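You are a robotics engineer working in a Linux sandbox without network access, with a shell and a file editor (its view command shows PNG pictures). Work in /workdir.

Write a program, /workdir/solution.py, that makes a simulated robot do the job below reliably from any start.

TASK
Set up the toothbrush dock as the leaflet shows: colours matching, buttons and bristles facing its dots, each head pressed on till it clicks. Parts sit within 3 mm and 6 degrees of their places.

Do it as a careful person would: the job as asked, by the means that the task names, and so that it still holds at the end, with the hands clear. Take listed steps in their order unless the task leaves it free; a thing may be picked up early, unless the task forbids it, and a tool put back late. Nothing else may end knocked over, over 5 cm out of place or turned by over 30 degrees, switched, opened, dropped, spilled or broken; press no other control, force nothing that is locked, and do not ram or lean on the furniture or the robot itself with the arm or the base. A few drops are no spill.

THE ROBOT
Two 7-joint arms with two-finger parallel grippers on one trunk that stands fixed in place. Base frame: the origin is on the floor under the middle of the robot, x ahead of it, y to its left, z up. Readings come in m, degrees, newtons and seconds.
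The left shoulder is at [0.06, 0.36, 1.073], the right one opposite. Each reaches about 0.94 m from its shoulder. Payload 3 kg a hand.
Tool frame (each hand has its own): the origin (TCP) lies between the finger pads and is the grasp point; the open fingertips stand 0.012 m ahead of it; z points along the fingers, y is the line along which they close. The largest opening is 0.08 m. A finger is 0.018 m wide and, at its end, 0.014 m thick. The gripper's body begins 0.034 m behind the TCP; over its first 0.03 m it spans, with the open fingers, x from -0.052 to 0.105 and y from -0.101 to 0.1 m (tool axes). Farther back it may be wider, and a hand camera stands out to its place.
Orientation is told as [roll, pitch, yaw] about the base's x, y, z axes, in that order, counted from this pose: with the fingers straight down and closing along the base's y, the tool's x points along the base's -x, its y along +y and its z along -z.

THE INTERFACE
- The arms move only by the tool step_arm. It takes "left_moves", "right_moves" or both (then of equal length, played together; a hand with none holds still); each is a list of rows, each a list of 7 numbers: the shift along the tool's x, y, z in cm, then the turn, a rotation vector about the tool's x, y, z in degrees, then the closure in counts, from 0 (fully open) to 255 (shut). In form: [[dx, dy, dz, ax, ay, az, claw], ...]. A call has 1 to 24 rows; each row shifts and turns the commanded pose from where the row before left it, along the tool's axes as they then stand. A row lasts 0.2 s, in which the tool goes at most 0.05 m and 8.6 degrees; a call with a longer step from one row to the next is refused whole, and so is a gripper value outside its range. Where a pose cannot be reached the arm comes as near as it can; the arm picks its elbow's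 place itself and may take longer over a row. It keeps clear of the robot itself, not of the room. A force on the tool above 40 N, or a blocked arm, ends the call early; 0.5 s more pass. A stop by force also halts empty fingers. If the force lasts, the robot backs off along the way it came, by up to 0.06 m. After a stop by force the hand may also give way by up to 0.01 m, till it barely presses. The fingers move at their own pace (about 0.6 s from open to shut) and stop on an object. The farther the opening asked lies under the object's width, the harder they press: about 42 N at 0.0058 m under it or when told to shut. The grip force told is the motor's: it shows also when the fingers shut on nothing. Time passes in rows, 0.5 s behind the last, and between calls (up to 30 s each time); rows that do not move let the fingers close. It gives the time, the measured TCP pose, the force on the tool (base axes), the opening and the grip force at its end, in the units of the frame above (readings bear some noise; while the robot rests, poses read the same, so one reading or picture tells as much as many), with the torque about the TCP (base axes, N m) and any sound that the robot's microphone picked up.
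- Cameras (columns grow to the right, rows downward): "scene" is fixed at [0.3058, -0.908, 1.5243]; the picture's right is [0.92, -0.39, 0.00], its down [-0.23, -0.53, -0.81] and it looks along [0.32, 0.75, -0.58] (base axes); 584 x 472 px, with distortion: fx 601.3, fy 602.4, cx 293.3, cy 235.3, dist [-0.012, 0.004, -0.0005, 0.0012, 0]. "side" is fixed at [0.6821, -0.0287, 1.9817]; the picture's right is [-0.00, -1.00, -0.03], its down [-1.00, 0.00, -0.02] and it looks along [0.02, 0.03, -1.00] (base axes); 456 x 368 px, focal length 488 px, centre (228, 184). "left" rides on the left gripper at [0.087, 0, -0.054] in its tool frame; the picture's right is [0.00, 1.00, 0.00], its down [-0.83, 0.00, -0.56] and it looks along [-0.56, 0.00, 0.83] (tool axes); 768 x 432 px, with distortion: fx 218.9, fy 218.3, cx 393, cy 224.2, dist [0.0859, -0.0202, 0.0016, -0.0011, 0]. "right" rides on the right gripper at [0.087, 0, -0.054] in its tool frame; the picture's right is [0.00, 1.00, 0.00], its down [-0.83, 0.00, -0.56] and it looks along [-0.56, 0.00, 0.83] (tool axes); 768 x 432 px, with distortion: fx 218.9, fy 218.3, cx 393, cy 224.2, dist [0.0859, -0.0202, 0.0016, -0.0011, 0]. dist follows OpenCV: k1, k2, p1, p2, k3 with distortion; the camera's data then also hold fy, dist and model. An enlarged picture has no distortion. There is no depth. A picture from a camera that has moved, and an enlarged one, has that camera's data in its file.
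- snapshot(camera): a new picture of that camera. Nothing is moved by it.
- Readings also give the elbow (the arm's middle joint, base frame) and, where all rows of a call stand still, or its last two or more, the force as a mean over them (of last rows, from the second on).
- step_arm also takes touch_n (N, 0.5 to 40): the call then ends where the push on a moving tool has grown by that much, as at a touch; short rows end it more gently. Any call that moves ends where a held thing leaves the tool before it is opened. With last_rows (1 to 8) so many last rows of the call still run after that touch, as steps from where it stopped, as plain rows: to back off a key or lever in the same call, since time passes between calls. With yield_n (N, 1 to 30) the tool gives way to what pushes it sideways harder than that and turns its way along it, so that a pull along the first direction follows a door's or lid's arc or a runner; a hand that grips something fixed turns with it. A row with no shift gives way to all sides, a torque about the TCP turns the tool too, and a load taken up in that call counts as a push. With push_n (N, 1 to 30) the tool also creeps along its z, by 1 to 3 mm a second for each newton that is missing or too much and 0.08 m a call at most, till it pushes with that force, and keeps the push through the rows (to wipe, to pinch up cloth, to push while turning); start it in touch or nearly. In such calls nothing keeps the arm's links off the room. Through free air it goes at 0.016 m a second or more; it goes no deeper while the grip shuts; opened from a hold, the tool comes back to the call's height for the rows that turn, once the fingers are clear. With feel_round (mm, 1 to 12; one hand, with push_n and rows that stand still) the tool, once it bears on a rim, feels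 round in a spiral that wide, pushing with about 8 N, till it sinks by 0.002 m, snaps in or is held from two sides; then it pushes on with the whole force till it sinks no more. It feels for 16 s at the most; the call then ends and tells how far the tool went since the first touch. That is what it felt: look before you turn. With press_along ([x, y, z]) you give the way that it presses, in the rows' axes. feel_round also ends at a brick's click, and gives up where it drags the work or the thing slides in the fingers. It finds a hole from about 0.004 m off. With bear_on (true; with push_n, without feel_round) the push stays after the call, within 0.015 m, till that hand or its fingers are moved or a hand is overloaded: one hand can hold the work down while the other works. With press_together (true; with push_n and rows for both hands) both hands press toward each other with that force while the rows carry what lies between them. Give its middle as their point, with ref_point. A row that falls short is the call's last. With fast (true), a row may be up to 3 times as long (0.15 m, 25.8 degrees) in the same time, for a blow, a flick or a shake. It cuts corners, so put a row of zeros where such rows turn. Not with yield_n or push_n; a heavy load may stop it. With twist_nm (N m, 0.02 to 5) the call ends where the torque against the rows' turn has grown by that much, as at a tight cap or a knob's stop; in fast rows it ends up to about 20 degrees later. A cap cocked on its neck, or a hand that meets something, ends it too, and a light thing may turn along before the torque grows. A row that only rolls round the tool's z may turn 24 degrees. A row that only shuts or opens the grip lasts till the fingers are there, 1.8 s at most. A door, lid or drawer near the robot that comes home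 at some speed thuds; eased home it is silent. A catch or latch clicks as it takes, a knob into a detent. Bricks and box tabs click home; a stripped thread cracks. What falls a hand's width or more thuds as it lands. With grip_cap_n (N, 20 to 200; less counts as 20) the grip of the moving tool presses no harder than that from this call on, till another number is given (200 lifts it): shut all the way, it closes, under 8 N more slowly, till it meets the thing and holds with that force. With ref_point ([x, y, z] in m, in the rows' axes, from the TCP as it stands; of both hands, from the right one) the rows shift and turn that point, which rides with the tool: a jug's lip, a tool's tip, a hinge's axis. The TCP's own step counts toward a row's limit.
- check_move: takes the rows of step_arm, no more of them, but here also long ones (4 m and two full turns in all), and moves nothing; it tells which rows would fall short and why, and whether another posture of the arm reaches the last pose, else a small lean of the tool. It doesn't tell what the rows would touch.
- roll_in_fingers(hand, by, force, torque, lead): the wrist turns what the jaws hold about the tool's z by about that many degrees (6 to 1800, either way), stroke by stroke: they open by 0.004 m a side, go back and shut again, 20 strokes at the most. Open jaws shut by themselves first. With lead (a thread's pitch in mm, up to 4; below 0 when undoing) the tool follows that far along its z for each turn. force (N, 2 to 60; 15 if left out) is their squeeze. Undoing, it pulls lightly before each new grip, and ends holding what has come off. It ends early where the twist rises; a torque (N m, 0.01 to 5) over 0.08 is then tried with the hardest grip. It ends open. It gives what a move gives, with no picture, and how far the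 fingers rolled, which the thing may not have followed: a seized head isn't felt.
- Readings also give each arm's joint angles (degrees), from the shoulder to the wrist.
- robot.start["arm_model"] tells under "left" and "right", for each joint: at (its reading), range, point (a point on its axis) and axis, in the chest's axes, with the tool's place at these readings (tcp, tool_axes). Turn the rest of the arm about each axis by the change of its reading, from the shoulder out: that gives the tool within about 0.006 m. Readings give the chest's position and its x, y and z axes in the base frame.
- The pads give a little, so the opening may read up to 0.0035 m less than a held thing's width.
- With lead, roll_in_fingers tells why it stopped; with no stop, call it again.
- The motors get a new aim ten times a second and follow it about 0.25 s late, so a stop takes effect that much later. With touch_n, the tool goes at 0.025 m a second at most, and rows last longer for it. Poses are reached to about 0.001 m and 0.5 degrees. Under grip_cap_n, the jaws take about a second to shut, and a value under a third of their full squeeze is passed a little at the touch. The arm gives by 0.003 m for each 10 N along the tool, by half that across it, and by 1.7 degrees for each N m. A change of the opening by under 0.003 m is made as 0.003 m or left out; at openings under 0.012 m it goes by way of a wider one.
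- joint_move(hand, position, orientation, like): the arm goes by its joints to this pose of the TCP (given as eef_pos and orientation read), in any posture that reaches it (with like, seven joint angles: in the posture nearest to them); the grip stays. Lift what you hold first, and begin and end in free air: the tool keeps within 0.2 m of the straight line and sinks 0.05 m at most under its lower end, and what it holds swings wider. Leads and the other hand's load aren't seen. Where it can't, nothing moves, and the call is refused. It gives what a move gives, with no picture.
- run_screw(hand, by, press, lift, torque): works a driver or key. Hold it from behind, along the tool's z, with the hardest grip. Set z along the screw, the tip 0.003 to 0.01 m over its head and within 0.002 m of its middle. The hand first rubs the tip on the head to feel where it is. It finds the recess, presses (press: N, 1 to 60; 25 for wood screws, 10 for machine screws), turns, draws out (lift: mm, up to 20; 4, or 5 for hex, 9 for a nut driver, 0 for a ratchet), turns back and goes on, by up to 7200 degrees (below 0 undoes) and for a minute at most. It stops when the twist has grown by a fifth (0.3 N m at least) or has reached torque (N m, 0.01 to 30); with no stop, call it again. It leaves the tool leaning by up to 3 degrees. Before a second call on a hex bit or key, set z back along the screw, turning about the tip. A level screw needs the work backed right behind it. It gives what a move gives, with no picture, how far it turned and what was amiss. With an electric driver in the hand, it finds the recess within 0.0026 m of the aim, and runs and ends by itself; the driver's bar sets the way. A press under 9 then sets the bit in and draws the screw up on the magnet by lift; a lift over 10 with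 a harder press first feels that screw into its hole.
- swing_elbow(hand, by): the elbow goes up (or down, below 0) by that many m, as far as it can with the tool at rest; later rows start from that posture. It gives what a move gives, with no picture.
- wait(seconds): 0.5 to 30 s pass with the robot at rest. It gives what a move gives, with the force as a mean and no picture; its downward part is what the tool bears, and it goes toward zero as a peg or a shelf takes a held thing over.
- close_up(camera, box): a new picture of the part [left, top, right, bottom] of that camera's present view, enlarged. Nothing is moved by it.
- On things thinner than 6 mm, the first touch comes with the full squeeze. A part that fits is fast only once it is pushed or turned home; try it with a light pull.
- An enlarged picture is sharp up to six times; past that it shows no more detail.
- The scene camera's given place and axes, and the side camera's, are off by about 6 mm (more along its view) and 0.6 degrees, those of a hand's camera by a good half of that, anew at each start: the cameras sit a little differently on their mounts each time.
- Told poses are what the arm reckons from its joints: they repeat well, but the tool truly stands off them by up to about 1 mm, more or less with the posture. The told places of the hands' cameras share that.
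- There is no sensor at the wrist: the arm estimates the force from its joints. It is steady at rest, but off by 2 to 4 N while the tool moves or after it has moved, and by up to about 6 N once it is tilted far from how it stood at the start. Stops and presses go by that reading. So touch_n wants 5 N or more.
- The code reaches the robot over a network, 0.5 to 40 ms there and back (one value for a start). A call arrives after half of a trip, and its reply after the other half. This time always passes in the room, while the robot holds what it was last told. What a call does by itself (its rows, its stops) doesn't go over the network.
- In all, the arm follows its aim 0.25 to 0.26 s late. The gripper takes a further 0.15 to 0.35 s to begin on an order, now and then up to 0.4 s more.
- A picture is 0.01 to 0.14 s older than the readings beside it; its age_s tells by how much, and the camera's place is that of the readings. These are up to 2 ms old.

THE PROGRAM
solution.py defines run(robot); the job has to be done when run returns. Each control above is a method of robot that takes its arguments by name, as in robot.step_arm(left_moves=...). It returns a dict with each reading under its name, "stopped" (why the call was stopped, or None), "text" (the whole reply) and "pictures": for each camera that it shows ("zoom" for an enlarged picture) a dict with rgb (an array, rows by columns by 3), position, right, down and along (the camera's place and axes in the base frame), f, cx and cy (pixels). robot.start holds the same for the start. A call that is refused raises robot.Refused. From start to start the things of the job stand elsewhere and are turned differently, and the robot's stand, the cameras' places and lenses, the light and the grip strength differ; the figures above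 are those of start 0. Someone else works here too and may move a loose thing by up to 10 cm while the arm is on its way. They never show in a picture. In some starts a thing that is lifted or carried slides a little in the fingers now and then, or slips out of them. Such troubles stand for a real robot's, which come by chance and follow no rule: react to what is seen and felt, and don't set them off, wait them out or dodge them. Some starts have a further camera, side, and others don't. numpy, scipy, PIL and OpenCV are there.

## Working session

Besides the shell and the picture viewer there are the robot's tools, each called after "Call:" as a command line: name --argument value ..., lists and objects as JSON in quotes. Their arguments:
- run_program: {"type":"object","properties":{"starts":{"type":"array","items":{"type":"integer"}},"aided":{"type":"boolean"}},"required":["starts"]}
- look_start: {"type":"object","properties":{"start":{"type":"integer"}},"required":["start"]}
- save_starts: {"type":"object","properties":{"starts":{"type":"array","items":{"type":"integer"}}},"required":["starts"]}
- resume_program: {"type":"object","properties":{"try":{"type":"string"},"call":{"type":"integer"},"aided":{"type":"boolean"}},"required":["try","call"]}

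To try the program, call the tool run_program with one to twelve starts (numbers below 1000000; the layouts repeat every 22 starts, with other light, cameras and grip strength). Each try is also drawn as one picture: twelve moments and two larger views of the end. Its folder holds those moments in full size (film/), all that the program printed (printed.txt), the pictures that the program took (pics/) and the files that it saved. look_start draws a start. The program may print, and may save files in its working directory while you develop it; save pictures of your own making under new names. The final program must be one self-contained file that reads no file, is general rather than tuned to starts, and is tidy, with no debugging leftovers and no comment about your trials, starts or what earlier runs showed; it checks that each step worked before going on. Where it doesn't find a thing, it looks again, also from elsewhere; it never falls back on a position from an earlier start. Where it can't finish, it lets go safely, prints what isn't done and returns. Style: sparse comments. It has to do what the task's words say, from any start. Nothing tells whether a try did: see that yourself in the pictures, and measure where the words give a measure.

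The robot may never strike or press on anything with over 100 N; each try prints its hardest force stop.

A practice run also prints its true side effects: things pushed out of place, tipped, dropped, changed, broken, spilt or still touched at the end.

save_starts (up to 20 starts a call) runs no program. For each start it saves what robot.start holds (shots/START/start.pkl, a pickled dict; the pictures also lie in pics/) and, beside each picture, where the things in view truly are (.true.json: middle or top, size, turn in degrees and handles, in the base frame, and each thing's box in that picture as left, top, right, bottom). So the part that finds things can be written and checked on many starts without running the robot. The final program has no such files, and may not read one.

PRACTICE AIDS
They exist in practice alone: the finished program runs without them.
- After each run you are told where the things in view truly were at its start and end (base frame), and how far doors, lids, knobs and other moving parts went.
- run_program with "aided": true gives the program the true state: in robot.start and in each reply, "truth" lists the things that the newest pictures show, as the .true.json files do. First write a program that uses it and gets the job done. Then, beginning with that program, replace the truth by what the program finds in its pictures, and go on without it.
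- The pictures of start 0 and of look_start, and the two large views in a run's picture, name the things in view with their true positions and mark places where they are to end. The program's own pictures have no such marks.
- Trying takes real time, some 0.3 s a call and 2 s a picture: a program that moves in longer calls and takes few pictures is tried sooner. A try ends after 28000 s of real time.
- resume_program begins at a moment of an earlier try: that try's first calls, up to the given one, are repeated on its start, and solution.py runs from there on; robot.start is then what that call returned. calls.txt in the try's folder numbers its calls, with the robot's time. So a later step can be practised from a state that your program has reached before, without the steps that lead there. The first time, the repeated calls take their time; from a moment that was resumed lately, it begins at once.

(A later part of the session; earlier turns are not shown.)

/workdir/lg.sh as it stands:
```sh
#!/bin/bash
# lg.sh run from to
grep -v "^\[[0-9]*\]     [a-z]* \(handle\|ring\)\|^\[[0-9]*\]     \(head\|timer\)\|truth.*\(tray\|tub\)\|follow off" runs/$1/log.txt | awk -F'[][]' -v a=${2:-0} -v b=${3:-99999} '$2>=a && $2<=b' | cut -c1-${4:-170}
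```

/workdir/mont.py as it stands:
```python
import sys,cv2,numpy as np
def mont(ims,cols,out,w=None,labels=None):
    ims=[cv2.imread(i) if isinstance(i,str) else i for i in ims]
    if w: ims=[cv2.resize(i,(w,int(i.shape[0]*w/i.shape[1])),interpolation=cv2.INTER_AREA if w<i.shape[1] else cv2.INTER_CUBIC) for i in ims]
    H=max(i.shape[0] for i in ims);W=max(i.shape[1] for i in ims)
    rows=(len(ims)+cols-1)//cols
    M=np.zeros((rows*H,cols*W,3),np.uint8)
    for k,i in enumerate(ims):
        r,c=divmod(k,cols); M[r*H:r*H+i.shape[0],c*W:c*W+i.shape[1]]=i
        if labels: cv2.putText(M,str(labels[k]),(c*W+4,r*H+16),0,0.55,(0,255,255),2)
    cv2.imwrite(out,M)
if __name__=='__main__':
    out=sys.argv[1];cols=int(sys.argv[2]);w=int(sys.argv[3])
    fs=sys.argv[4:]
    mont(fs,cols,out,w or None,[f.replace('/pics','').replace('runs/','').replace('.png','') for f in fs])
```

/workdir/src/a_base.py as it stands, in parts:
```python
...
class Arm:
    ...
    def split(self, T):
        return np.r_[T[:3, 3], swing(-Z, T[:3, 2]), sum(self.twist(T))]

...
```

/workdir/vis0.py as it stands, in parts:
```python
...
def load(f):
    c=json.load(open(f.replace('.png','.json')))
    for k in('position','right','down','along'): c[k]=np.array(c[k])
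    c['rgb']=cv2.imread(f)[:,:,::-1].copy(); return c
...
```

Call:
run_program --starts '[22,25,28,31,34,36]' --aided true

```text
start 22: the program ran to its end; ended at 666 s after 392 calls; force stops 0; side effects: none; picture: runs/021_start22/film.png
truly, at the start (base frame, m): toothbrush dock middle [0.784, 0.011, 0.755], turned -137.0 degrees; blue toothbrush handle middle [0.793, 0.383, 0.82], turned -77.0 degrees; blue marker ring middle [0.724, -0.294, 0.75], turned 139.0 degrees; pink toothbrush handle middle [0.688, 0.292, 0.82], turned -142.0 degrees; pink marker ring middle [0.747, -0.434, 0.744], turned 116.0 degrees; green toothbrush handle middle [0.771, 0.275, 0.82], turned -92.0 degrees; green marker ring middle [0.705, -0.218, 0.75], turned -90.0 degrees; orange toothbrush handle middle [0.71, 0.4, 0.82], turned -52.0 degrees; orange marker ring middle [0.65, -0.355, 0.75], turned -144.0 degrees; sand timer middle [0.865, 0.312, 0.791], turned -102.0 degrees; brush head middle [0.823, -0.217, 0.792], turned -110.0 degrees; brush head middle [0.823, -0.266, 0.792], turned -75.0 degrees; brush head middle [0.824, -0.315, 0.792], turned -55.0 degrees; brush head middle [0.823, -0.362, 0.792], turned -100.0 degrees; brush head tray middle [0.765, -0.29, 0.753], turned -90.0 degrees; handle tray middle [0.782, 0.329, 0.753], turned -102.0 degrees
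truly, at the end (base frame, m): toothbrush dock middle [0.68, 0.02, 0.755], turned 90.0 degrees; blue toothbrush handle middle [0.673, -0.077, 0.822], turned 90.0 degrees; blue marker ring middle [0.674, -0.077, 0.87], turned -173.0 degrees; pink toothbrush handle middle [0.673, -0.028, 0.822], turned 90.0 degrees; pink marker ring middle [0.674, -0.028, 0.87], turned 144.0 degrees; green toothbrush handle middle [0.673, 0.019, 0.822], turned 88.0 degrees; green marker ring middle [0.673, 0.019, 0.87], turned -71.0 degrees; orange toothbrush handle middle [0.674, 0.068, 0.822], turned 90.0 degrees; orange marker ring middle [0.674, 0.068, 0.87], turned -108.0 degrees; sand timer middle [0.675, 0.116, 0.793], turned -132.0 degrees; brush head middle [0.675, 0.068, 0.917], turned 89.0 degrees; brush head middle [0.675, 0.019, 0.918], turned 90.0 degrees; brush head middle [0.675, -0.028, 0.917], turned 90.0 degrees; brush head middle [0.675, -0.077, 0.918], turned 90.0 degrees
no way to lay orange handle
no way to lay head
no way to lay timer
The dock is set up.
calls 392 pics 74 real 975 cpu 68

start 25: the program ran to its end; ended at 682 s after 388 calls; force stops 0; side effects: none; picture: runs/021_start25/film.png
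truly, at the start (base frame, m): toothbrush dock middle [0.683, 0.009, 0.755], turned -134.0 degrees; blue toothbrush handle middle [0.703, 0.39, 0.82], turned -50.0 degrees; blue marker ring middle [0.698, -0.3, 0.75], turned 118.0 degrees; pink toothbrush handle middle [0.649, 0.262, 0.82], turned -115.0 degrees; pink marker ring middle [0.704, -0.365, 0.75], turned 11.0 degrees; green toothbrush handle middle [0.731, 0.284, 0.82], turned -65.0 degrees; green marker ring middle [0.64, -0.208, 0.75], turned -91.0 degrees; orange toothbrush handle middle [0.621, 0.369, 0.82], turned -25.0 degrees; orange marker ring middle [0.647, -0.433, 0.744], turned -93.0 degrees; sand timer middle [0.8, 0.359, 0.791], turned -75.0 degrees; brush head middle [0.758, -0.21, 0.792], turned -111.0 degrees; brush head middle [0.757, -0.259, 0.792], turned -76.0 degrees; brush head middle [0.757, -0.308, 0.792], turned -56.0 degrees; brush head middle [0.755, -0.354, 0.792], turned -101.0 degrees; handle tray middle [0.717, 0.337, 0.753], turned -75.0 degrees; brush head tray middle [0.699, -0.281, 0.753], turned -91.0 degrees
truly, at the end (base frame, m): toothbrush dock middle [0.66, -0.001, 0.755], turned 90.0 degrees; blue toothbrush handle middle [0.653, -0.097, 0.822], turned 90.0 degrees; blue marker ring middle [0.653, -0.097, 0.87], turned 148.0 degrees; pink toothbrush handle middle [0.653, -0.049, 0.822], turned 91.0 degrees; pink marker ring middle [0.654, -0.049, 0.87], turned 40.0 degrees; green toothbrush handle middle [0.653, -0.001, 0.822], turned 89.0 degrees; green marker ring middle [0.653, 0.0, 0.87], turned -73.0 degrees; orange toothbrush handle middle [0.653, 0.047, 0.822], turned 90.0 degrees; orange marker ring middle [0.653, 0.047, 0.87], turned -56.0 degrees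; sand timer middle [0.653, 0.096, 0.793], turned -105.0 degrees; brush head middle [0.655, -0.001, 0.917], turned 91.0 degrees; brush head middle [0.655, 0.047, 0.917], turned 90.0 degrees; brush head middle [0.655, -0.049, 0.918], turned 90.0 degrees; brush head middle [0.655, -0.097, 0.917], turned 90.0 degrees; handle tray middle [0.717, 0.337, 0.753], turned -75.0 degrees; brush head tray middle [0.699, -0.281, 0.753], turned -91.0 degrees
no way to lay orange handle
no way to lay head
no way to lay timer
The dock is set up.
calls 388 pics 75 real 972 cpu 77

start 28: the program ran to its end; ended at 1105 s after 562 calls; force stops 2, the hardest at 40 N; side effects: airer was pushed out of place; picture: runs/021_start28/film.png
truly, at the start (base frame, m): toothbrush dock middle [0.737, 0.02, 0.755], turned -33.0 degrees; blue toothbrush handle middle [0.752, 0.377, 0.82], turned -79.0 degrees; blue marker ring middle [0.628, -0.323, 0.75], turned -13.0 degrees; pink toothbrush handle middle [0.643, 0.291, 0.82], turned -144.0 degrees; pink marker ring middle [0.653, -0.425, 0.744], turned -148.0 degrees; green toothbrush handle middle [0.726, 0.27, 0.82], turned -94.0 degrees; green marker ring middle [0.655, -0.218, 0.75], turned -90.0 degrees; orange toothbrush handle middle [0.669, 0.397, 0.82], turned -54.0 degrees; orange marker ring middle [0.692, -0.332, 0.75], turned -117.0 degrees; sand timer middle [0.821, 0.304, 0.791], turned -104.0 degrees; brush head middle [0.773, -0.218, 0.792], turned -110.0 degrees; brush head middle [0.773, -0.267, 0.792], turned -75.0 degrees; brush head middle [0.773, -0.315, 0.792], turned -55.0 degrees; brush head middle [0.773, -0.362, 0.792], turned -100.0 degrees; brush head tray middle [0.715, -0.29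, 0.753], turned -90.0 degrees; clothes airer middle [0.499, 0.999, 0.649], turned -90.0 degrees
truly, at the end (base frame, m): toothbrush dock middle [0.66, 0.05, 0.755], turned 90.0 degrees; blue toothbrush handle middle [0.654, -0.046, 0.822], turned 91.0 degrees; blue marker ring middle [0.654, -0.046, 0.87], turned 5.0 degrees; pink toothbrush handle middle [0.654, 0.002, 0.822], turned 90.0 degrees; pink marker ring middle [0.654, 0.002, 0.87], turned -87.0 degrees; green toothbrush handle middle [0.654, 0.05, 0.822], turned 89.0 degrees; green marker ring middle [0.654, 0.051, 0.87], turned -68.0 degrees; orange toothbrush handle middle [0.628, 0.05, 0.844], turned 93.0 degrees; orange marker ring middle [0.628, 0.05, 0.892], turned -75.0 degrees; sand timer middle [0.821, 0.304, 0.791], turned -104.0 degrees; brush head middle [0.773, -0.217, 0.792], turned -110.0 degrees; brush head middle [0.773, -0.267, 0.792], turned -75.0 degrees; brush head middle [0.595, -0.139, 0.783], turned 91.0 degrees; brush head middle [0.773, -0.362, 0.792], turned -100.0 degrees; brush head tray middle [0.715, -0.29, 0.753], turned -90.0 degrees; handle tray middle [0.739, 0.324, 0.753], turned -104.0 degrees
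Trouble: the left hand was stopped on its way.
no way to lay orange handle
Trouble: the pink ring was not gripped.
no way to lay head
Trouble: the orange handle is not where it was.
Trouble: the orange handle is not where it was.
Trouble: the orange handle is not where it was.
Trouble: the orange handle is not where it was.
Trouble: the orange handle is not where it was.
Trouble: the orange handle is not where it was.
Trouble: the orange handle is not where it was.
Stopped: giving up.
Not done: head at hole 4, head at hole 3, head at hole 2, head at hole 1, timer at hole 5.
calls 562 pics 139 real 1399 cpu 138

start 31: the program ran to its end; ended at 1102 s after 489 calls; force stops 3, the hardest at 57 N; side effects: none; picture: runs/021_start31/film.png
truly, at the start (base frame, m): toothbrush dock middle [0.733, -0.098, 0.755], turned 12.0 degrees; blue toothbrush handle middle [0.75, 0.214, 0.82], turned -86.0 degrees; blue marker ring middle [0.616, -0.464, 0.75], turned 120.0 degrees; pink toothbrush handle middle [0.631, 0.142, 0.82], turned -151.0 degrees; pink marker ring middle [0.678, -0.475, 0.75], turned -47.0 degrees; green toothbrush handle middle [0.71, 0.111, 0.82], turned -101.0 degrees; green marker ring middle [0.601, -0.308, 0.75], turned -90.0 degrees; orange toothbrush handle middle [0.67, 0.245, 0.82], turned -61.0 degrees; orange marker ring middle [0.642, -0.386, 0.75], turned -43.0 degrees; sand timer middle [0.809, 0.132, 0.791], turned -111.0 degrees; brush head middle [0.72, -0.308, 0.792], turned -110.0 degrees; brush head middle [0.719, -0.357, 0.792], turned -75.0 degrees; brush head middle [0.719, -0.406, 0.792], turned -55.0 degrees; brush head middle [0.719, -0.453, 0.792], turned -100.0 degrees; brush head tray middle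 [0.661, -0.381, 0.753], turned -90.0 degrees; handle tray middle [0.73, 0.163, 0.753], turned -111.0 degrees
truly, at the end (base frame, m): toothbrush dock middle [0.61, -0.091, 0.755], turned 90.0 degrees; blue toothbrush handle middle [0.603, -0.187, 0.822], turned 90.0 degrees; blue marker ring middle [0.603, -0.187, 0.87], turned 139.0 degrees; pink toothbrush handle middle [0.604, -0.138, 0.822], turned 91.0 degrees; pink marker ring middle [0.604, -0.138, 0.87], turned 43.0 degrees; green toothbrush handle middle [0.604, -0.09, 0.822], turned 88.0 degrees; green marker ring middle [0.604, -0.09, 0.87], turned -79.0 degrees; orange toothbrush handle middle [0.846, -0.021, 0.753], turned -84.0 degrees; orange marker ring middle [0.798, -0.025, 0.752], turned -83.0 degrees; sand timer middle [0.809, 0.132, 0.791], turned -111.0 degrees; brush head middle [0.566, 0.218, 0.783], turned 90.0 degrees; brush head middle [0.775, -0.157, 0.783], turned 90.0 degrees; brush head middle [0.75, -0.032, 0.751], turned -84.0 degrees; brush head middle [0.719, -0.453, 0.792], turned -100.0 degrees; brush head tray middle [0.661, -0.381, 0.753], turned -90.0 degrees
no way to lay orange handle
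no way to lay head
Trouble: the orange handle is not where it was.
Trouble: the right hand was stopped on its way.
Trouble: the head is not where it was.
Trouble: the orange handle is not where it was.
Trouble: the orange handle is not where it was.
Trouble: the orange handle is not where it was.
Trouble: the orange handle is not where it was.
Stopped: giving up.
Not done: head at hole 4, head at hole 3, head at hole 2, head at hole 1, timer at hole 5.
calls 489 pics 119 real 1724 cpu 384

start 34: the program ran to its end; ended at 914 s after 452 calls; force stops 7, the hardest at 57 N; side effects: none; picture: runs/021_start34/film.png
truly, at the start (base frame, m): toothbrush dock middle [0.742, 0.008, 0.755], turned -115.0 degrees; blue toothbrush handle middle [0.752, 0.395, 0.82], turned -60.0 degrees; blue marker ring middle [0.706, -0.286, 0.75], turned -169.0 degrees; pink toothbrush handle middle [0.677, 0.278, 0.82], turned -125.0 degrees; pink marker ring middle [0.766, -0.32, 0.75], turned 84.0 degrees; green toothbrush handle middle [0.761, 0.285, 0.82], turned -75.0 degrees; green marker ring middle [0.702, -0.221, 0.75], turned -89.0 degrees; orange toothbrush handle middle [0.667, 0.388, 0.82], turned -35.0 degrees; orange marker ring middle [0.652, -0.354, 0.75], turned 66.0 degrees; sand timer middle [0.842, 0.347, 0.791], turned -85.0 degrees; brush head middle [0.82, -0.218, 0.792], turned -109.0 degrees; brush head middle [0.821, -0.267, 0.792], turned -74.0 degrees; brush head middle [0.822, -0.316, 0.792], turned -54.0 degrees; brush head middle [0.823, -0.362, 0.792], turned -99.0 degrees; brush head tray middle [0.763, -0.292, 0.753], turned -89.0 degrees; clothes airer middle [0.55, 1.0, 0.649], turned -90.0 degrees
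truly, at the end (base frame, m): toothbrush dock middle [0.681, 0.02, 0.755], turned 90.0 degrees; blue toothbrush handle middle [0.674, -0.076, 0.822], turned 90.0 degrees; blue marker ring middle [0.674, -0.075, 0.87], turned -147.0 degrees; pink toothbrush handle middle [0.675, -0.028, 0.822], turned 89.0 degrees; pink marker ring middle [0.675, -0.028, 0.87], turned 145.0 degrees; green toothbrush handle middle [0.675, 0.02, 0.822], turned 89.0 degrees; green marker ring middle [0.674, 0.02, 0.87], turned 15.0 degrees; orange toothbrush handle middle [0.777, -0.311, 0.759], turned 42.0 degrees; orange marker ring middle [0.744, -0.275, 0.758], turned -138.0 degrees; sand timer middle [0.842, 0.347, 0.791], turned -85.0 degrees; brush head middle [0.676, -0.337, 0.789], turned 90.0 degrees; brush head middle [0.781, -0.187, 0.789], turned 86.0 degrees; brush head middle [0.831, -0.286, 0.792], turned -36.0 degrees; brush head middle [0.712, -0.24, 0.761], turned 42.0 degrees
no way to lay orange handle
no way to lay head
Trouble: the head met something on its way down.
Trouble: the right hand was stopped on its way.
Trouble: the right hand was stopped on its way.
Trouble: the right hand was stopped on its way.
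Trouble: the head slipped out.
Trouble: the orange handle is not where it was.
Trouble: the orange handle is not where it was.
Stopped: giving up.
Not done: head at hole 4, head at hole 3, head at hole 2, head at hole 1, timer at hole 5.
calls 452 pics 110 real 1381 cpu 127

start 36: the program ran to its end; ended at 839 s after 420 calls; force stops 13, the hardest at 60 N; side effects: tb head2 is still touched; picture: runs/021_start36/film.png
truly, at the start (base frame, m): toothbrush dock middle [0.722, -0.098, 0.755], turned -46.0 degrees; blue toothbrush handle middle [0.75, 0.272, 0.82], turned -63.0 degrees; blue marker ring middle [0.655, -0.383, 0.75], turned 175.0 degrees; pink toothbrush handle middle [0.669, 0.16, 0.82], turned -128.0 degrees; pink marker ring middle [0.754, -0.529, 0.744], turned 74.0 degrees; green toothbrush handle middle [0.753, 0.162, 0.82], turned -78.0 degrees; green marker ring middle [0.687, -0.296, 0.75], turned -96.0 degrees; orange toothbrush handle middle [0.665, 0.27, 0.82], turned -38.0 degrees; orange marker ring middle [0.647, -0.448, 0.75], turned 146.0 degrees; sand timer middle [0.837, 0.22, 0.791], turned -88.0 degrees; brush head middle [0.805, -0.307, 0.792], turned -116.0 degrees; brush head middle [0.8, -0.356, 0.792], turned -81.0 degrees; brush head middle [0.795, -0.404, 0.792], turned -61.0 degrees; brush head middle [0.79, -0.45, 0.792], turned -106.0 degrees; brush head tray middle [0.74, -0.373, 0.753], turned -96.0 degrees; handle tray middle [0.752, 0.217, 0.753], turned -88.0 degrees
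truly, at the end (base frame, m): toothbrush dock middle [0.699, -0.052, 0.755], turned 60.0 degrees; blue toothbrush handle middle [0.646, -0.133, 0.822], turned 59.0 degrees; blue marker ring middle [0.646, -0.133, 0.87], turned -155.0 degrees; pink toothbrush handle middle [0.67, -0.091, 0.822], turned 60.0 degrees; pink marker ring middle [0.67, -0.091, 0.87], turned 144.0 degrees; green toothbrush handle middle [0.694, -0.05, 0.822], turned 58.0 degrees; green marker ring middle [0.694, -0.049, 0.87], turned -98.0 degrees; orange toothbrush handle middle [0.45, -0.371, 0.966], turned 165.0 degrees; orange marker ring middle [0.451, -0.372, 1.015], turned -81.0 degrees; sand timer middle [0.837, 0.22, 0.791], turned -88.0 degrees; brush head middle [0.805, -0.307, 0.792], turned -116.0 degrees; brush head middle [0.8, -0.356, 0.792], turned -81.0 degrees; brush head middle [0.45, -0.374, 1.062], turned -116.0 degrees; brush head middle [0.79, -0.45, 0.792], turned -106.0 degrees; brush head tray middle [0.74, -0.373, 0.753], turned -96.0 degrees
no way to lay orange handle
no way to lay head
Trouble: the orange handle is not where it was.
Trouble: the right hand was stopped on its way.
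Trouble: the right hand was stopped on its way.
Trouble: the right hand was stopped on its way.
Trouble: the right hand was stopped on its way.
Trouble: the right hand was stopped on its way.
Trouble: the right hand was stopped on its way.
Stopped: giving up.
Not done: head at hole 4, head at hole 3, head at hole 2, head at hole 1, timer at hole 5.
calls 420 pics 108 real 1400 cpu 115
```

```bash
cd /workdir && grep -B8 -A3 -m1 "TROUBLE" runs/021_start28/log.txt | cut -c1-260; grep -n "REPLY" runs/021_start28/log.txt | head -4 | cut -c1-300; sed -n '1,22p' runs/021_start28/calls.txt | cut -c1-200
```

```text
[3]    REPLY step_arm {} stopped in row 5 (left hand): the force on the tool passed its limit at 40 N (the readings are from after the stop) | 
[6]   follow off left [-0.1 -0.  -0.3] 1.1
[7]   grip 80 -> 79.9
[8]    REPLY step_arm {} stopped in row 5 (left hand): the force on the tool passed its limit at 40 N (the readings are from after the stop) | 
[8] TROUBLE the left hand was stopped on its way
[17]   elbow left [9.4, 33.7, 29.9] -> [18.8, 31.5, 16.3] [0.273, 0.2632, 1.3012] [0.2 0.2 0.2] 0.0
[21]   grip 80 -> 79.9
[35]   elbow right [7.9, 35.3, 27.3] -> [14.9, 33.6, 18.5] [0.2849, -0.2731, 1.293] [-0.4  0.5 -0.3] 0.0
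1:[3]    REPLY step_arm {} stopped in row 5 (left hand): the force on the tool passed its limit at 40 N (the readings are from after the stop) | 
4:[8]    REPLY step_arm {} stopped in row 5 (left hand): the force on the tool passed its limit at 40 N (the readings are from after the stop) | 
571:[513]    REPLY step_arm {'touch_n': 5} stopped in row 8 (right hand): TOUCH | 
1 0.1 s snapshot
2 0.1 s snapshot
3 1.4 s step_arm
4 2.4 s step_arm
5 5.6 s step_arm
6 7.3 s step_arm
7 8.0 s step_arm
8 9.4 s step_arm
9 14.0 s step_arm
10 14.8 s swing_elbow
11 15.8 s step_arm
12 15.8 s close_up
13 18.7 s step_arm
14 19.6 s swing_elbow
15 19.6 s close_up
16 22.9 s step_arm
17 24.1 s swing_elbow
18 24.1 s close_up
19 29.1 s step_arm
20 30.8 s step_arm
21 31.5 s step_arm
22 36.0 s step_arm
```

```bash
cd /workdir && for s in 22 31; do n=$(grep -m1 "choose head" runs/021_start$s/log.txt | sed 's/^\[\([0-9]*\)\].*/\1/'); ./lg.sh 021_start$s $((n+12)) $((n+38)) 170 | grep -v "None\|elbow"; echo; done
```

```text
[236]       truth brush head [0.678, 0.068, 0.969] h 0.0 tilt 1 foot 0.926
[236]   in hand head 0.86/0.90 0.91/0.90 w 11.5 change [-0.4 -0.1 -0.7] [-0.1  0.4  0.4]
[236]   seat 0.94/0.89 moved [-0.3 -0.6  0. ] foot off [-0.3  0.1 50.3] 0.2
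[238]   lower [-0.8 -0.   0. ] 0.4 F [1.3 2.3 1.1]
[239]       truth brush head [0.678, 0.068, 0.945] h -1.0 tilt 1 foot 0.902
[239]   in hand head 0.83/0.93 0.88/0.91 w 11.5 change [-0.1  0.   0. ] [-0.1 -0.  -0.4]
[239]   seat 0.86/0.93 moved [-0.2  0.7  0. ] foot off [-0.2 -0.6 25.8] 0.1
[241]   lower [-0.5  0.7  0.9] 0.1 F [0.5 1.6 4.5]
[242]   grip 25 -> 25.5
[244]       truth orange marker ring [0.674, 0.068, 0.87] h 165.0 tilt 0 foot 0.866
[244]       truth brush head [0.677, 0.068, 0.931] h -1.0 tilt 1 foot 0.888
[244]   locate head 0.86/0.90 [673.0, 68.8, 887.1] h-0.9 t0.3 moved [-0.8 -0.6 -0.2] 0.9 True
[244]   choose head right cost 0.1 open 25 tilt 0 in-part -180 take h179 put h180  0.0s
[246]   grip 25 -> 25.5
[247]   locate head 0.85/0.84 [672.9, 68.2, 887.1] h-1.1 t0.2 moved [-0.1 -0.6 -0. ] 0.2 True
[247]   choose head right cost 0.1 open 25 tilt 0 in-part -180 take h179 put h180  0.0s
[249]   lower [-0.1 -1.  -0.1] 0.2 F [2.2 0.6 1.6]
[250]   lower [0.3 0.6 0.3] 0.3 F [1.  1.4 2.4]
[251]   grip 0 -> 11.5
[254]       truth orange toothbrush handle [0.674, 0.067, 0.822] h 1.0 tilt 0 foot 0.748
[254]       truth orange marker ring [0.674, 0.067, 0.87] h 165.0 tilt 0 foot 0.866
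[254]       truth brush head [0.677, 0.068, 0.969] h 0.0 tilt 1 foot 0.925
[254]   in hand head 0.90/0.95 0.91/0.90 w 11.5 change [-0.1 -0.1 -0.5] [-0.3  0.3 -0.6]
[254]   seat 0.92/0.88 moved [-0.1 -1.1  0. ] foot off [-0.4  0.2 50.1] 0.1
[256]   lower [ 0.2 -0.2  0.2] 0.2 F [ 1.9  1.  -0.3]
[257]       truth brush head [0.678, 0.067, 0.944] h -1.0 tilt 1 foot 0.901
[257]   in hand head 0.84/0.95 0.88/0.96 w 11.5 change [-0.1  0.   0. ] [ 0.1 -0.   0.3]
[257]   seat 0.81/0.94 moved [ 0.1 -0.1  0. ] foot off [ 0.4 -0.  25.8] 0.2
[259]   lower [ 0.2 -0.2  1.3] 0.2 F [1.2 0.1 2.3]

[243]       truth brush head [0.605, -0.04, 0.968] h 0.0 tilt 0 foot 0.925
[243]   in hand head 0.91/1.00 0.92/1.00 w 11.5 change [-0.1  0.1 -0.2] [ 0.1  0.8 -0.3]
[243]   seat 0.92/0.98 moved [ 0.9  0.4 -0. ] foot off [-0.6  1.9 50.5] 0.8
[245]   lower [0.2 0.1 0.4] 0.1 F [-0.8  0.   0.2]
[246]       truth brush head [0.607, -0.042, 0.944] h 0.0 tilt 1 foot 0.9
[246]   in hand head 0.90/1.00 0.90/1.00 w 11.5 change [-0.1 -0.  -0. ] [-0.  0.  0.]
[246]   seat 0.90/0.99 moved [ 0.1  0.  -0. ] foot off [-0.   0.  26.2] 0.1
[248]   lower [0.7 0.2 1.6] 0.1 F [-2.1 -0.7  3.6]
[249]   grip 25 -> 25.7
[252]       truth orange toothbrush handle [0.605, -0.042, 0.822] h -1.0 tilt 0 foot 0.748
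[252]       truth orange marker ring [0.605, -0.042, 0.87] h -95.0 tilt 0 foot 0.866
[252]       truth brush head [0.607, -0.042, 0.931] h 0.0 tilt 1 foot 0.888
[252]   locate head 0.73/0.85 [604.6, -42.1, 887.9] h-0.8 t0.3 moved [-1.  -0.5  0.1] 0.8 True
[252]   choose head right cost 0.1 open 25 tilt 0 in-part -180 take h179 put h180  0.0s
[255]   grip 25 -> 25.7
[256]   locate head 0.77/0.84 [604.5, -42.0, 887.8] h-0.5 t0.5 moved [-0.1  0.1 -0.1] 0.4 True
[256]   choose head right cost 0.1 open 25 tilt 0 in-part -180 take h180 put h180  0.0s
[258]   lower [ 0.3  0.1 -0.4] 0.4 F [-0.8  0.2  0.4]
[259]   lower [0.4 0.4 0.3] 0.6 F [-1.9  1.2 -0.4]
[260]   grip 0 -> 11.5
[264]       truth orange toothbrush handle [0.605, -0.04, 0.859] h -1.0 tilt 0 foot 0.785
[264]       truth orange marker ring [0.605, -0.04, 0.907] h -95.0 tilt 0 foot 0.903
[264]       truth brush head [0.607, -0.04, 0.968] h 0.0 tilt 0 foot 0.925
[264]   in hand head 0.89/0.95 0.89/0.95 w 11.5 change [-0.1  0.1 -0.1] [-0.1  0.4  0. ]
[264] TROUBLE the orange handle is not where it was
[264]   seat 0.27/0.83 moved [0. 0. 0.] foot off [ 0.4  1.7 50.6] 0.6
[265]   grip 0 -> 11.5
[266]   in hand head 0.89/0.95 0.90/0.95 w 11.5 change [-0.1  0.   0.1] [ 0. -0. -0.]
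[267]    REPLY step_arm {} stopped in row 8 (right hand): the force on the tool passed its limit at 45 N (the readings are from after the stop) | heard: snap
[267] TROUBLE the right hand was stopped on its way
```

Call:
look_start --start 28

```text
clock: 0.0
left_eef_pos: [0.4475, 0.7379, 1.0005]
left_orientation: [0.0, 0.0, 0.0]
left_force: [0.0, 0.0, 0.0]
left_torque: [0.0, 0.0, 0.0]
left_grip_width: 0.0799
left_gripper_force: 0.0
left_joint angles: [-45.6, 3.6, 1.3, 125.2, -0.1, 51.3, -44.2]
left_elbow: [0.1331, 0.4309, 1.3831]
right_eef_pos: [0.6248, -0.3144, 1.0764]
right_orientation: [0.0, -0.1, -0.1]
right_force: [0.0, 0.0, 0.0]
right_torque: [0.0, 0.0, 0.0]
right_grip_width: 0.0799
right_gripper_force: 0.0
right_joint angles: [5.6, 3.0, -1.0, 114.1, 0.1, 62.8, 4.7]
right_elbow: [0.1581, -0.352, 1.3839]
chest position: [0.0, -0.0001, 1.0731]
chest axes: [[1.0, -0.0002, 0.0], [0.0002, 1.0, 0.0], [0.0, 0.0, 1.0]]
pictures: runs/022_start28/pics/000_scene.png, runs/022_start28/pics/000_right.png, runs/022_start28/pics/000_left.png, runs/022_start28/pics/000_side.png
```

View /workdir/runs/021_start28/film.png

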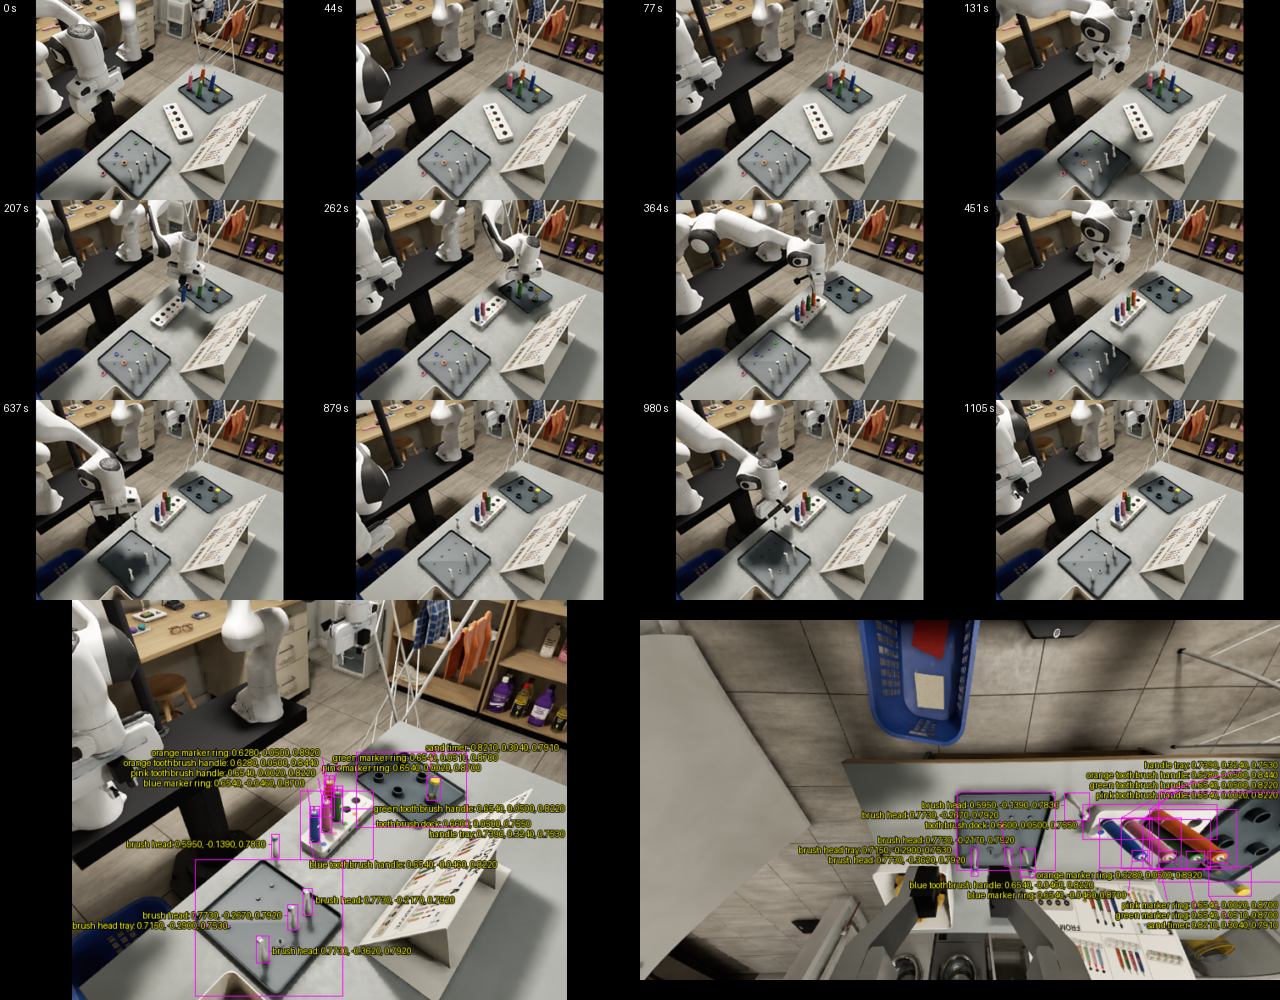

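```bash
cd /workdir && python3 mont.py /tmp/a.png 2 760 runs/022_start28/pics/000_scene.png runs/022_start28/pics/000_left.png runs/022_start28/pics/000_side.png $(ls runs/021_start28/film/*.png | head -1); ls runs/021_start28/film | head -30; python3 - <<'E'
import pickle,glob,json
for f in sorted(glob.glob('shots/*/start.pkl'),key=lambda f:int(f.split('/')[1])):
    d=pickle.load(open(f,'rb'));a=None
    for j in glob.glob(f.replace('start.pkl','pics/*.true.json')):
        for t in json.load(open(j))['things']:
            if 'airer' in t['name']: a=(t.get('centre'),t.get('size'))
    print(f.split('/')[1],d['left_eef_pos'],d['right_eef_pos'],a)
E
```

```text
00_0s.png
01_44s.png
02_77s.png
03_131s.png
04_207s.png
05_262s.png
06_364s.png
07_451s.png
08_637s.png
09_879s.png
10_980s.png
11_1105s.png
0 [0.5292, 0.2006, 1.0744] [0.373, -0.6398, 1.0403] None
1 [0.5136, 0.6552, 1.0052] [0.5168, -0.3323, 1.0973] ([0.5, 0.9, 0.649], [0.619, 0.499, 1.298])
2 [0.5374, 0.8057, 1.0552] [0.5061, -0.2685, 0.9897] None
3 [0.6129, 0.2167, 0.9977] [0.5499, -0.2067, 1.0779] None
4 [0.5949, 0.2409, 1.0953] [0.6125, -0.2875, 1.0699] None
5 [0.5321, 0.2947, 1.093] [0.6706, -0.1914, 1.0512] None
6 [0.5671, 0.2304, 1.0219] [0.572, -0.2938, 1.0363] None
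7 [0.557, 0.7836, 0.9956] [0.5415, -0.2797, 1.015] ([0.5, 0.95, 0.649], [0.619, 0.499, 1.298])
8 [0.6166, 0.2352, 1.0782] [0.4865, -0.2253, 1.0705] None
9 [0.6675, 0.1403, 1.084] [0.5158, -0.3261, 1.016] None
10 [0.5873, 0.3509, 1.089] [0.669, -0.1953, 1.09] None
11 [0.6255, 0.2178, 1.0393] [0.5206, -0.3841, 0.9918] None
12 [0.4877, 0.216, 1.0549] [0.547, -0.2545, 1.0696] None
13 [0.6669, 0.1667, 1.0847] [0.3236, -0.6874, 1.0356] None
14 [0.5262, 0.1182, 1.076] [0.3316, -0.6795, 0.9913] None
15 [0.6261, 0.2892, 1.0904] [0.3731, -0.6404, 1.0103] None
16 [0.5432, 0.7995, 0.991] [0.594, -0.2739, 1.0165] ([0.55, 1.0, 0.649], [0.619, 0.499, 1.298])
17 [0.6478, 0.1265, 1.0209] [0.5285, -0.4077, 1.0658] None
18 [0.6063, 0.1587, 1.0237] [0.4814, -0.2931, 1.0615] None
19 [0.5231, 0.8208, 1.0343] [0.5154, -0.2379, 1.0947] ([0.55, 1.0, 0.649], [0.619, 0.499, 1.298])
```

View /tmp/a.png

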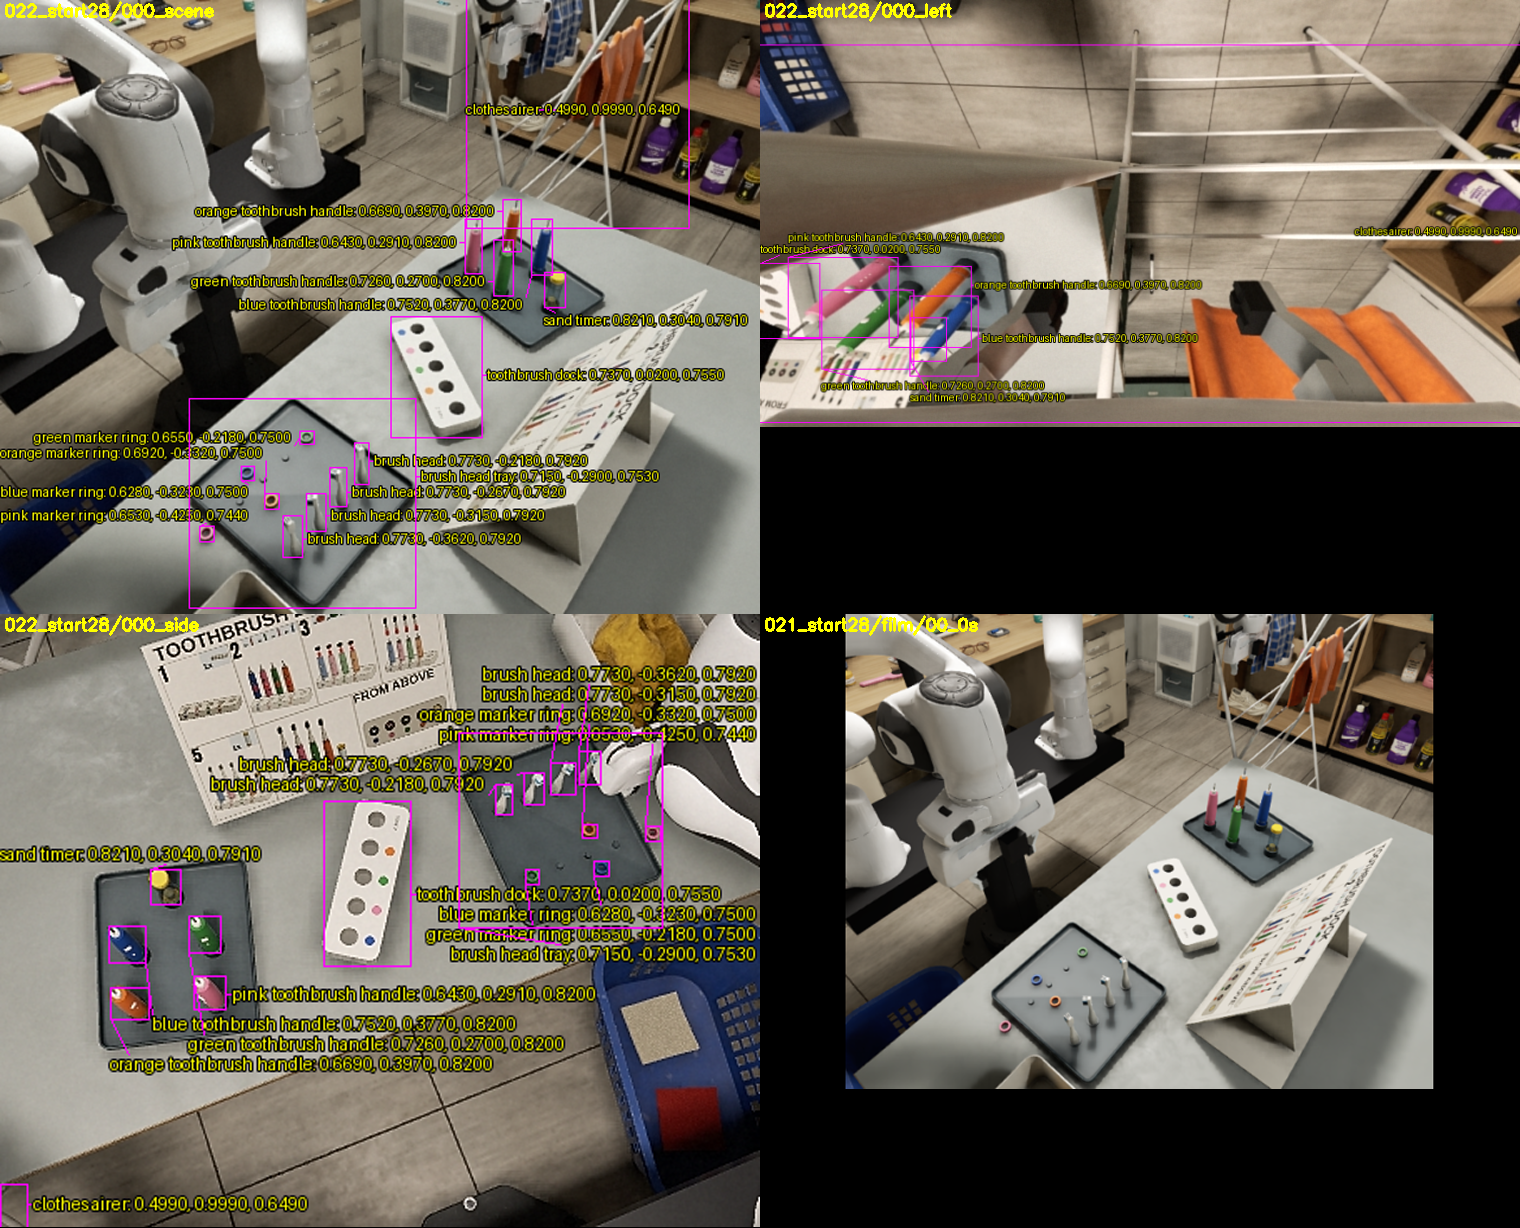

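Call:
save_starts --starts '[45,46,50,51,54,55,60,63,67,68,72,73,76,78,82,85,89,94,95,104]'

```text
shots/45: start.pkl, pics/000_scene.true.json, pics/000_right.true.json, pics/000_left.true.json, pics/000_side.true.json
shots/46: start.pkl, pics/000_scene.true.json, pics/000_right.true.json, pics/000_left.true.json, pics/000_side.true.json
shots/50: start.pkl, pics/000_scene.true.json, pics/000_right.true.json, pics/000_left.true.json, pics/000_side.true.json
shots/51: start.pkl, pics/000_scene.true.json, pics/000_right.true.json, pics/000_left.true.json, pics/000_side.true.json
shots/54: start.pkl, pics/000_scene.true.json, pics/000_right.true.json, pics/000_left.true.json, pics/000_side.true.json
shots/55: start.pkl, pics/000_scene.true.json, pics/000_right.true.json, pics/000_left.true.json, pics/000_side.true.json
shots/60: start.pkl, pics/000_scene.true.json, pics/000_right.true.json, pics/000_left.true.json, pics/000_side.true.json
shots/63: start.pkl, pics/000_scene.true.json, pics/000_right.true.json, pics/000_left.true.json, pics/000_side.true.json
shots/67: start.pkl, pics/000_scene.true.json, pics/000_right.true.json, pics/000_left.true.json, pics/000_side.true.json
shots/68: start.pkl, pics/000_scene.true.json, pics/000_right.true.json, pics/000_left.true.json, pics/000_side.true.json
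shots/72: start.pkl, pics/000_scene.true.json, pics/000_right.true.json, pics/000_left.true.json, pics/000_side.true.json
shots/73: start.pkl, pics/000_scene.true.json, pics/000_right.true.json, pics/000_left.true.json, pics/000_side.true.json
shots/76: start.pkl, pics/000_scene.true.json, pics/000_right.true.json, pics/000_left.true.json, pics/000_side.true.json
shots/78: start.pkl, pics/000_scene.true.json, pics/000_right.true.json, pics/000_left.true.json, pics/000_side.true.json
shots/82: start.pkl, pics/000_scene.true.json, pics/000_right.true.json, pics/000_left.true.json, pics/000_side.true.json
shots/85: start.pkl, pics/000_scene.true.json, pics/000_right.true.json, pics/000_left.true.json, pics/000_side.true.json
shots/89: start.pkl, pics/000_scene.true.json, pics/000_right.true.json, pics/000_left.true.json, pics/000_side.true.json
shots/94: start.pkl, pics/000_scene.true.json, pics/000_right.true.json, pics/000_left.true.json, pics/000_side.true.json
shots/95: start.pkl, pics/000_scene.true.json, pics/000_right.true.json, pics/000_left.true.json, pics/000_side.true.json
shots/104: start.pkl, pics/000_scene.true.json, pics/000_right.true.json, pics/000_left.true.json, pics/000_side.true.json
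```

```bash
cd /workdir && python3 - <<'E'
import pickle,glob,json
for f in sorted(glob.glob('shots/*/start.pkl'),key=lambda f:int(f.split('/')[1])%22):
    n=int(f.split('/')[1])
    if n<22: continue
    d=pickle.load(open(f,'rb'));a=None;o=set()
    for j in glob.glob(f.replace('start.pkl','pics/*.true.json')):
        for t in json.load(open(j))['things']:
            if 'airer' in t['name']: a=t.get('centre')[:2]
            elif not any(k in t['name'] for k in ('tooth','ring','head','tray','timer')): o.add(t['name'])
    print(n,n%22,d['left_eef_pos'],d['right_eef_pos'],a,o)
E
```

```text
89 1 [0.6543, 0.1418, 1.0492] [0.4297, -0.2986, 1.0485] None set()
67 1 [0.6487, 0.2152, 1.0026] [0.5272, -0.2992, 1.0362] None set()
45 1 [0.6233, 0.1286, 1.0093] [0.5025, -0.37, 1.0502] None set()
46 2 [0.5374, 0.8053, 1.0621] [0.5767, -0.3014, 1.0914] None set()
68 2 [0.6359, 0.245, 1.0318] [0.6242, -0.309, 1.048] None set()
94 6 [0.4475, 0.7374, 1.0455] [0.625, -0.2586, 1.0317] None set()
72 6 [0.447, 0.7383, 1.0072] [0.5755, -0.2433, 1.0594] [0.5, 1.0] set()
50 6 [0.5515, 0.2735, 1.0663] [0.5538, -0.1849, 1.0464] None set()
95 7 [0.5864, 0.2458, 1.0106] [0.6249, -0.2803, 1.0304] None set()
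51 7 [0.5529, 0.2182, 1.0609] [0.5249, -0.3145, 1.0435] None set()
73 7 [0.4721, 0.7109, 1.0125] [0.5857, -0.2466, 0.9889] [0.5, 0.95] set()
54 10 [0.544, 0.2096, 1.0763] [0.3825, -0.6285, 1.0114] None set()
76 10 [0.512, 0.8314, 1.0059] [0.6421, -0.2649, 1.0008] [0.5, 1.05] set()
55 11 [0.5603, 0.1947, 1.0075] [0.5477, -0.3569, 1.0722] None set()
78 12 [0.5272, 0.8164, 1.043] [0.4641, -0.7199, 0.9949] [0.55, 1.0] set()
60 16 [0.5721, 0.2401, 1.0776] [0.5012, -0.1826, 1.0843] None set()
104 16 [0.6042, 0.237, 1.0266] [0.4511, -0.734, 1.0077] None set()
82 16 [0.5431, 0.7997, 1.0068] [0.6207, -0.2663, 1.0291] [0.55, 1.0] set()
63 19 [0.6074, 0.3159, 1.0349] [0.5364, -0.1821, 1.0451] None set()
85 19 [0.5924, 0.2159, 1.0293] [0.3768, -0.6362, 0.9975] None set()
```

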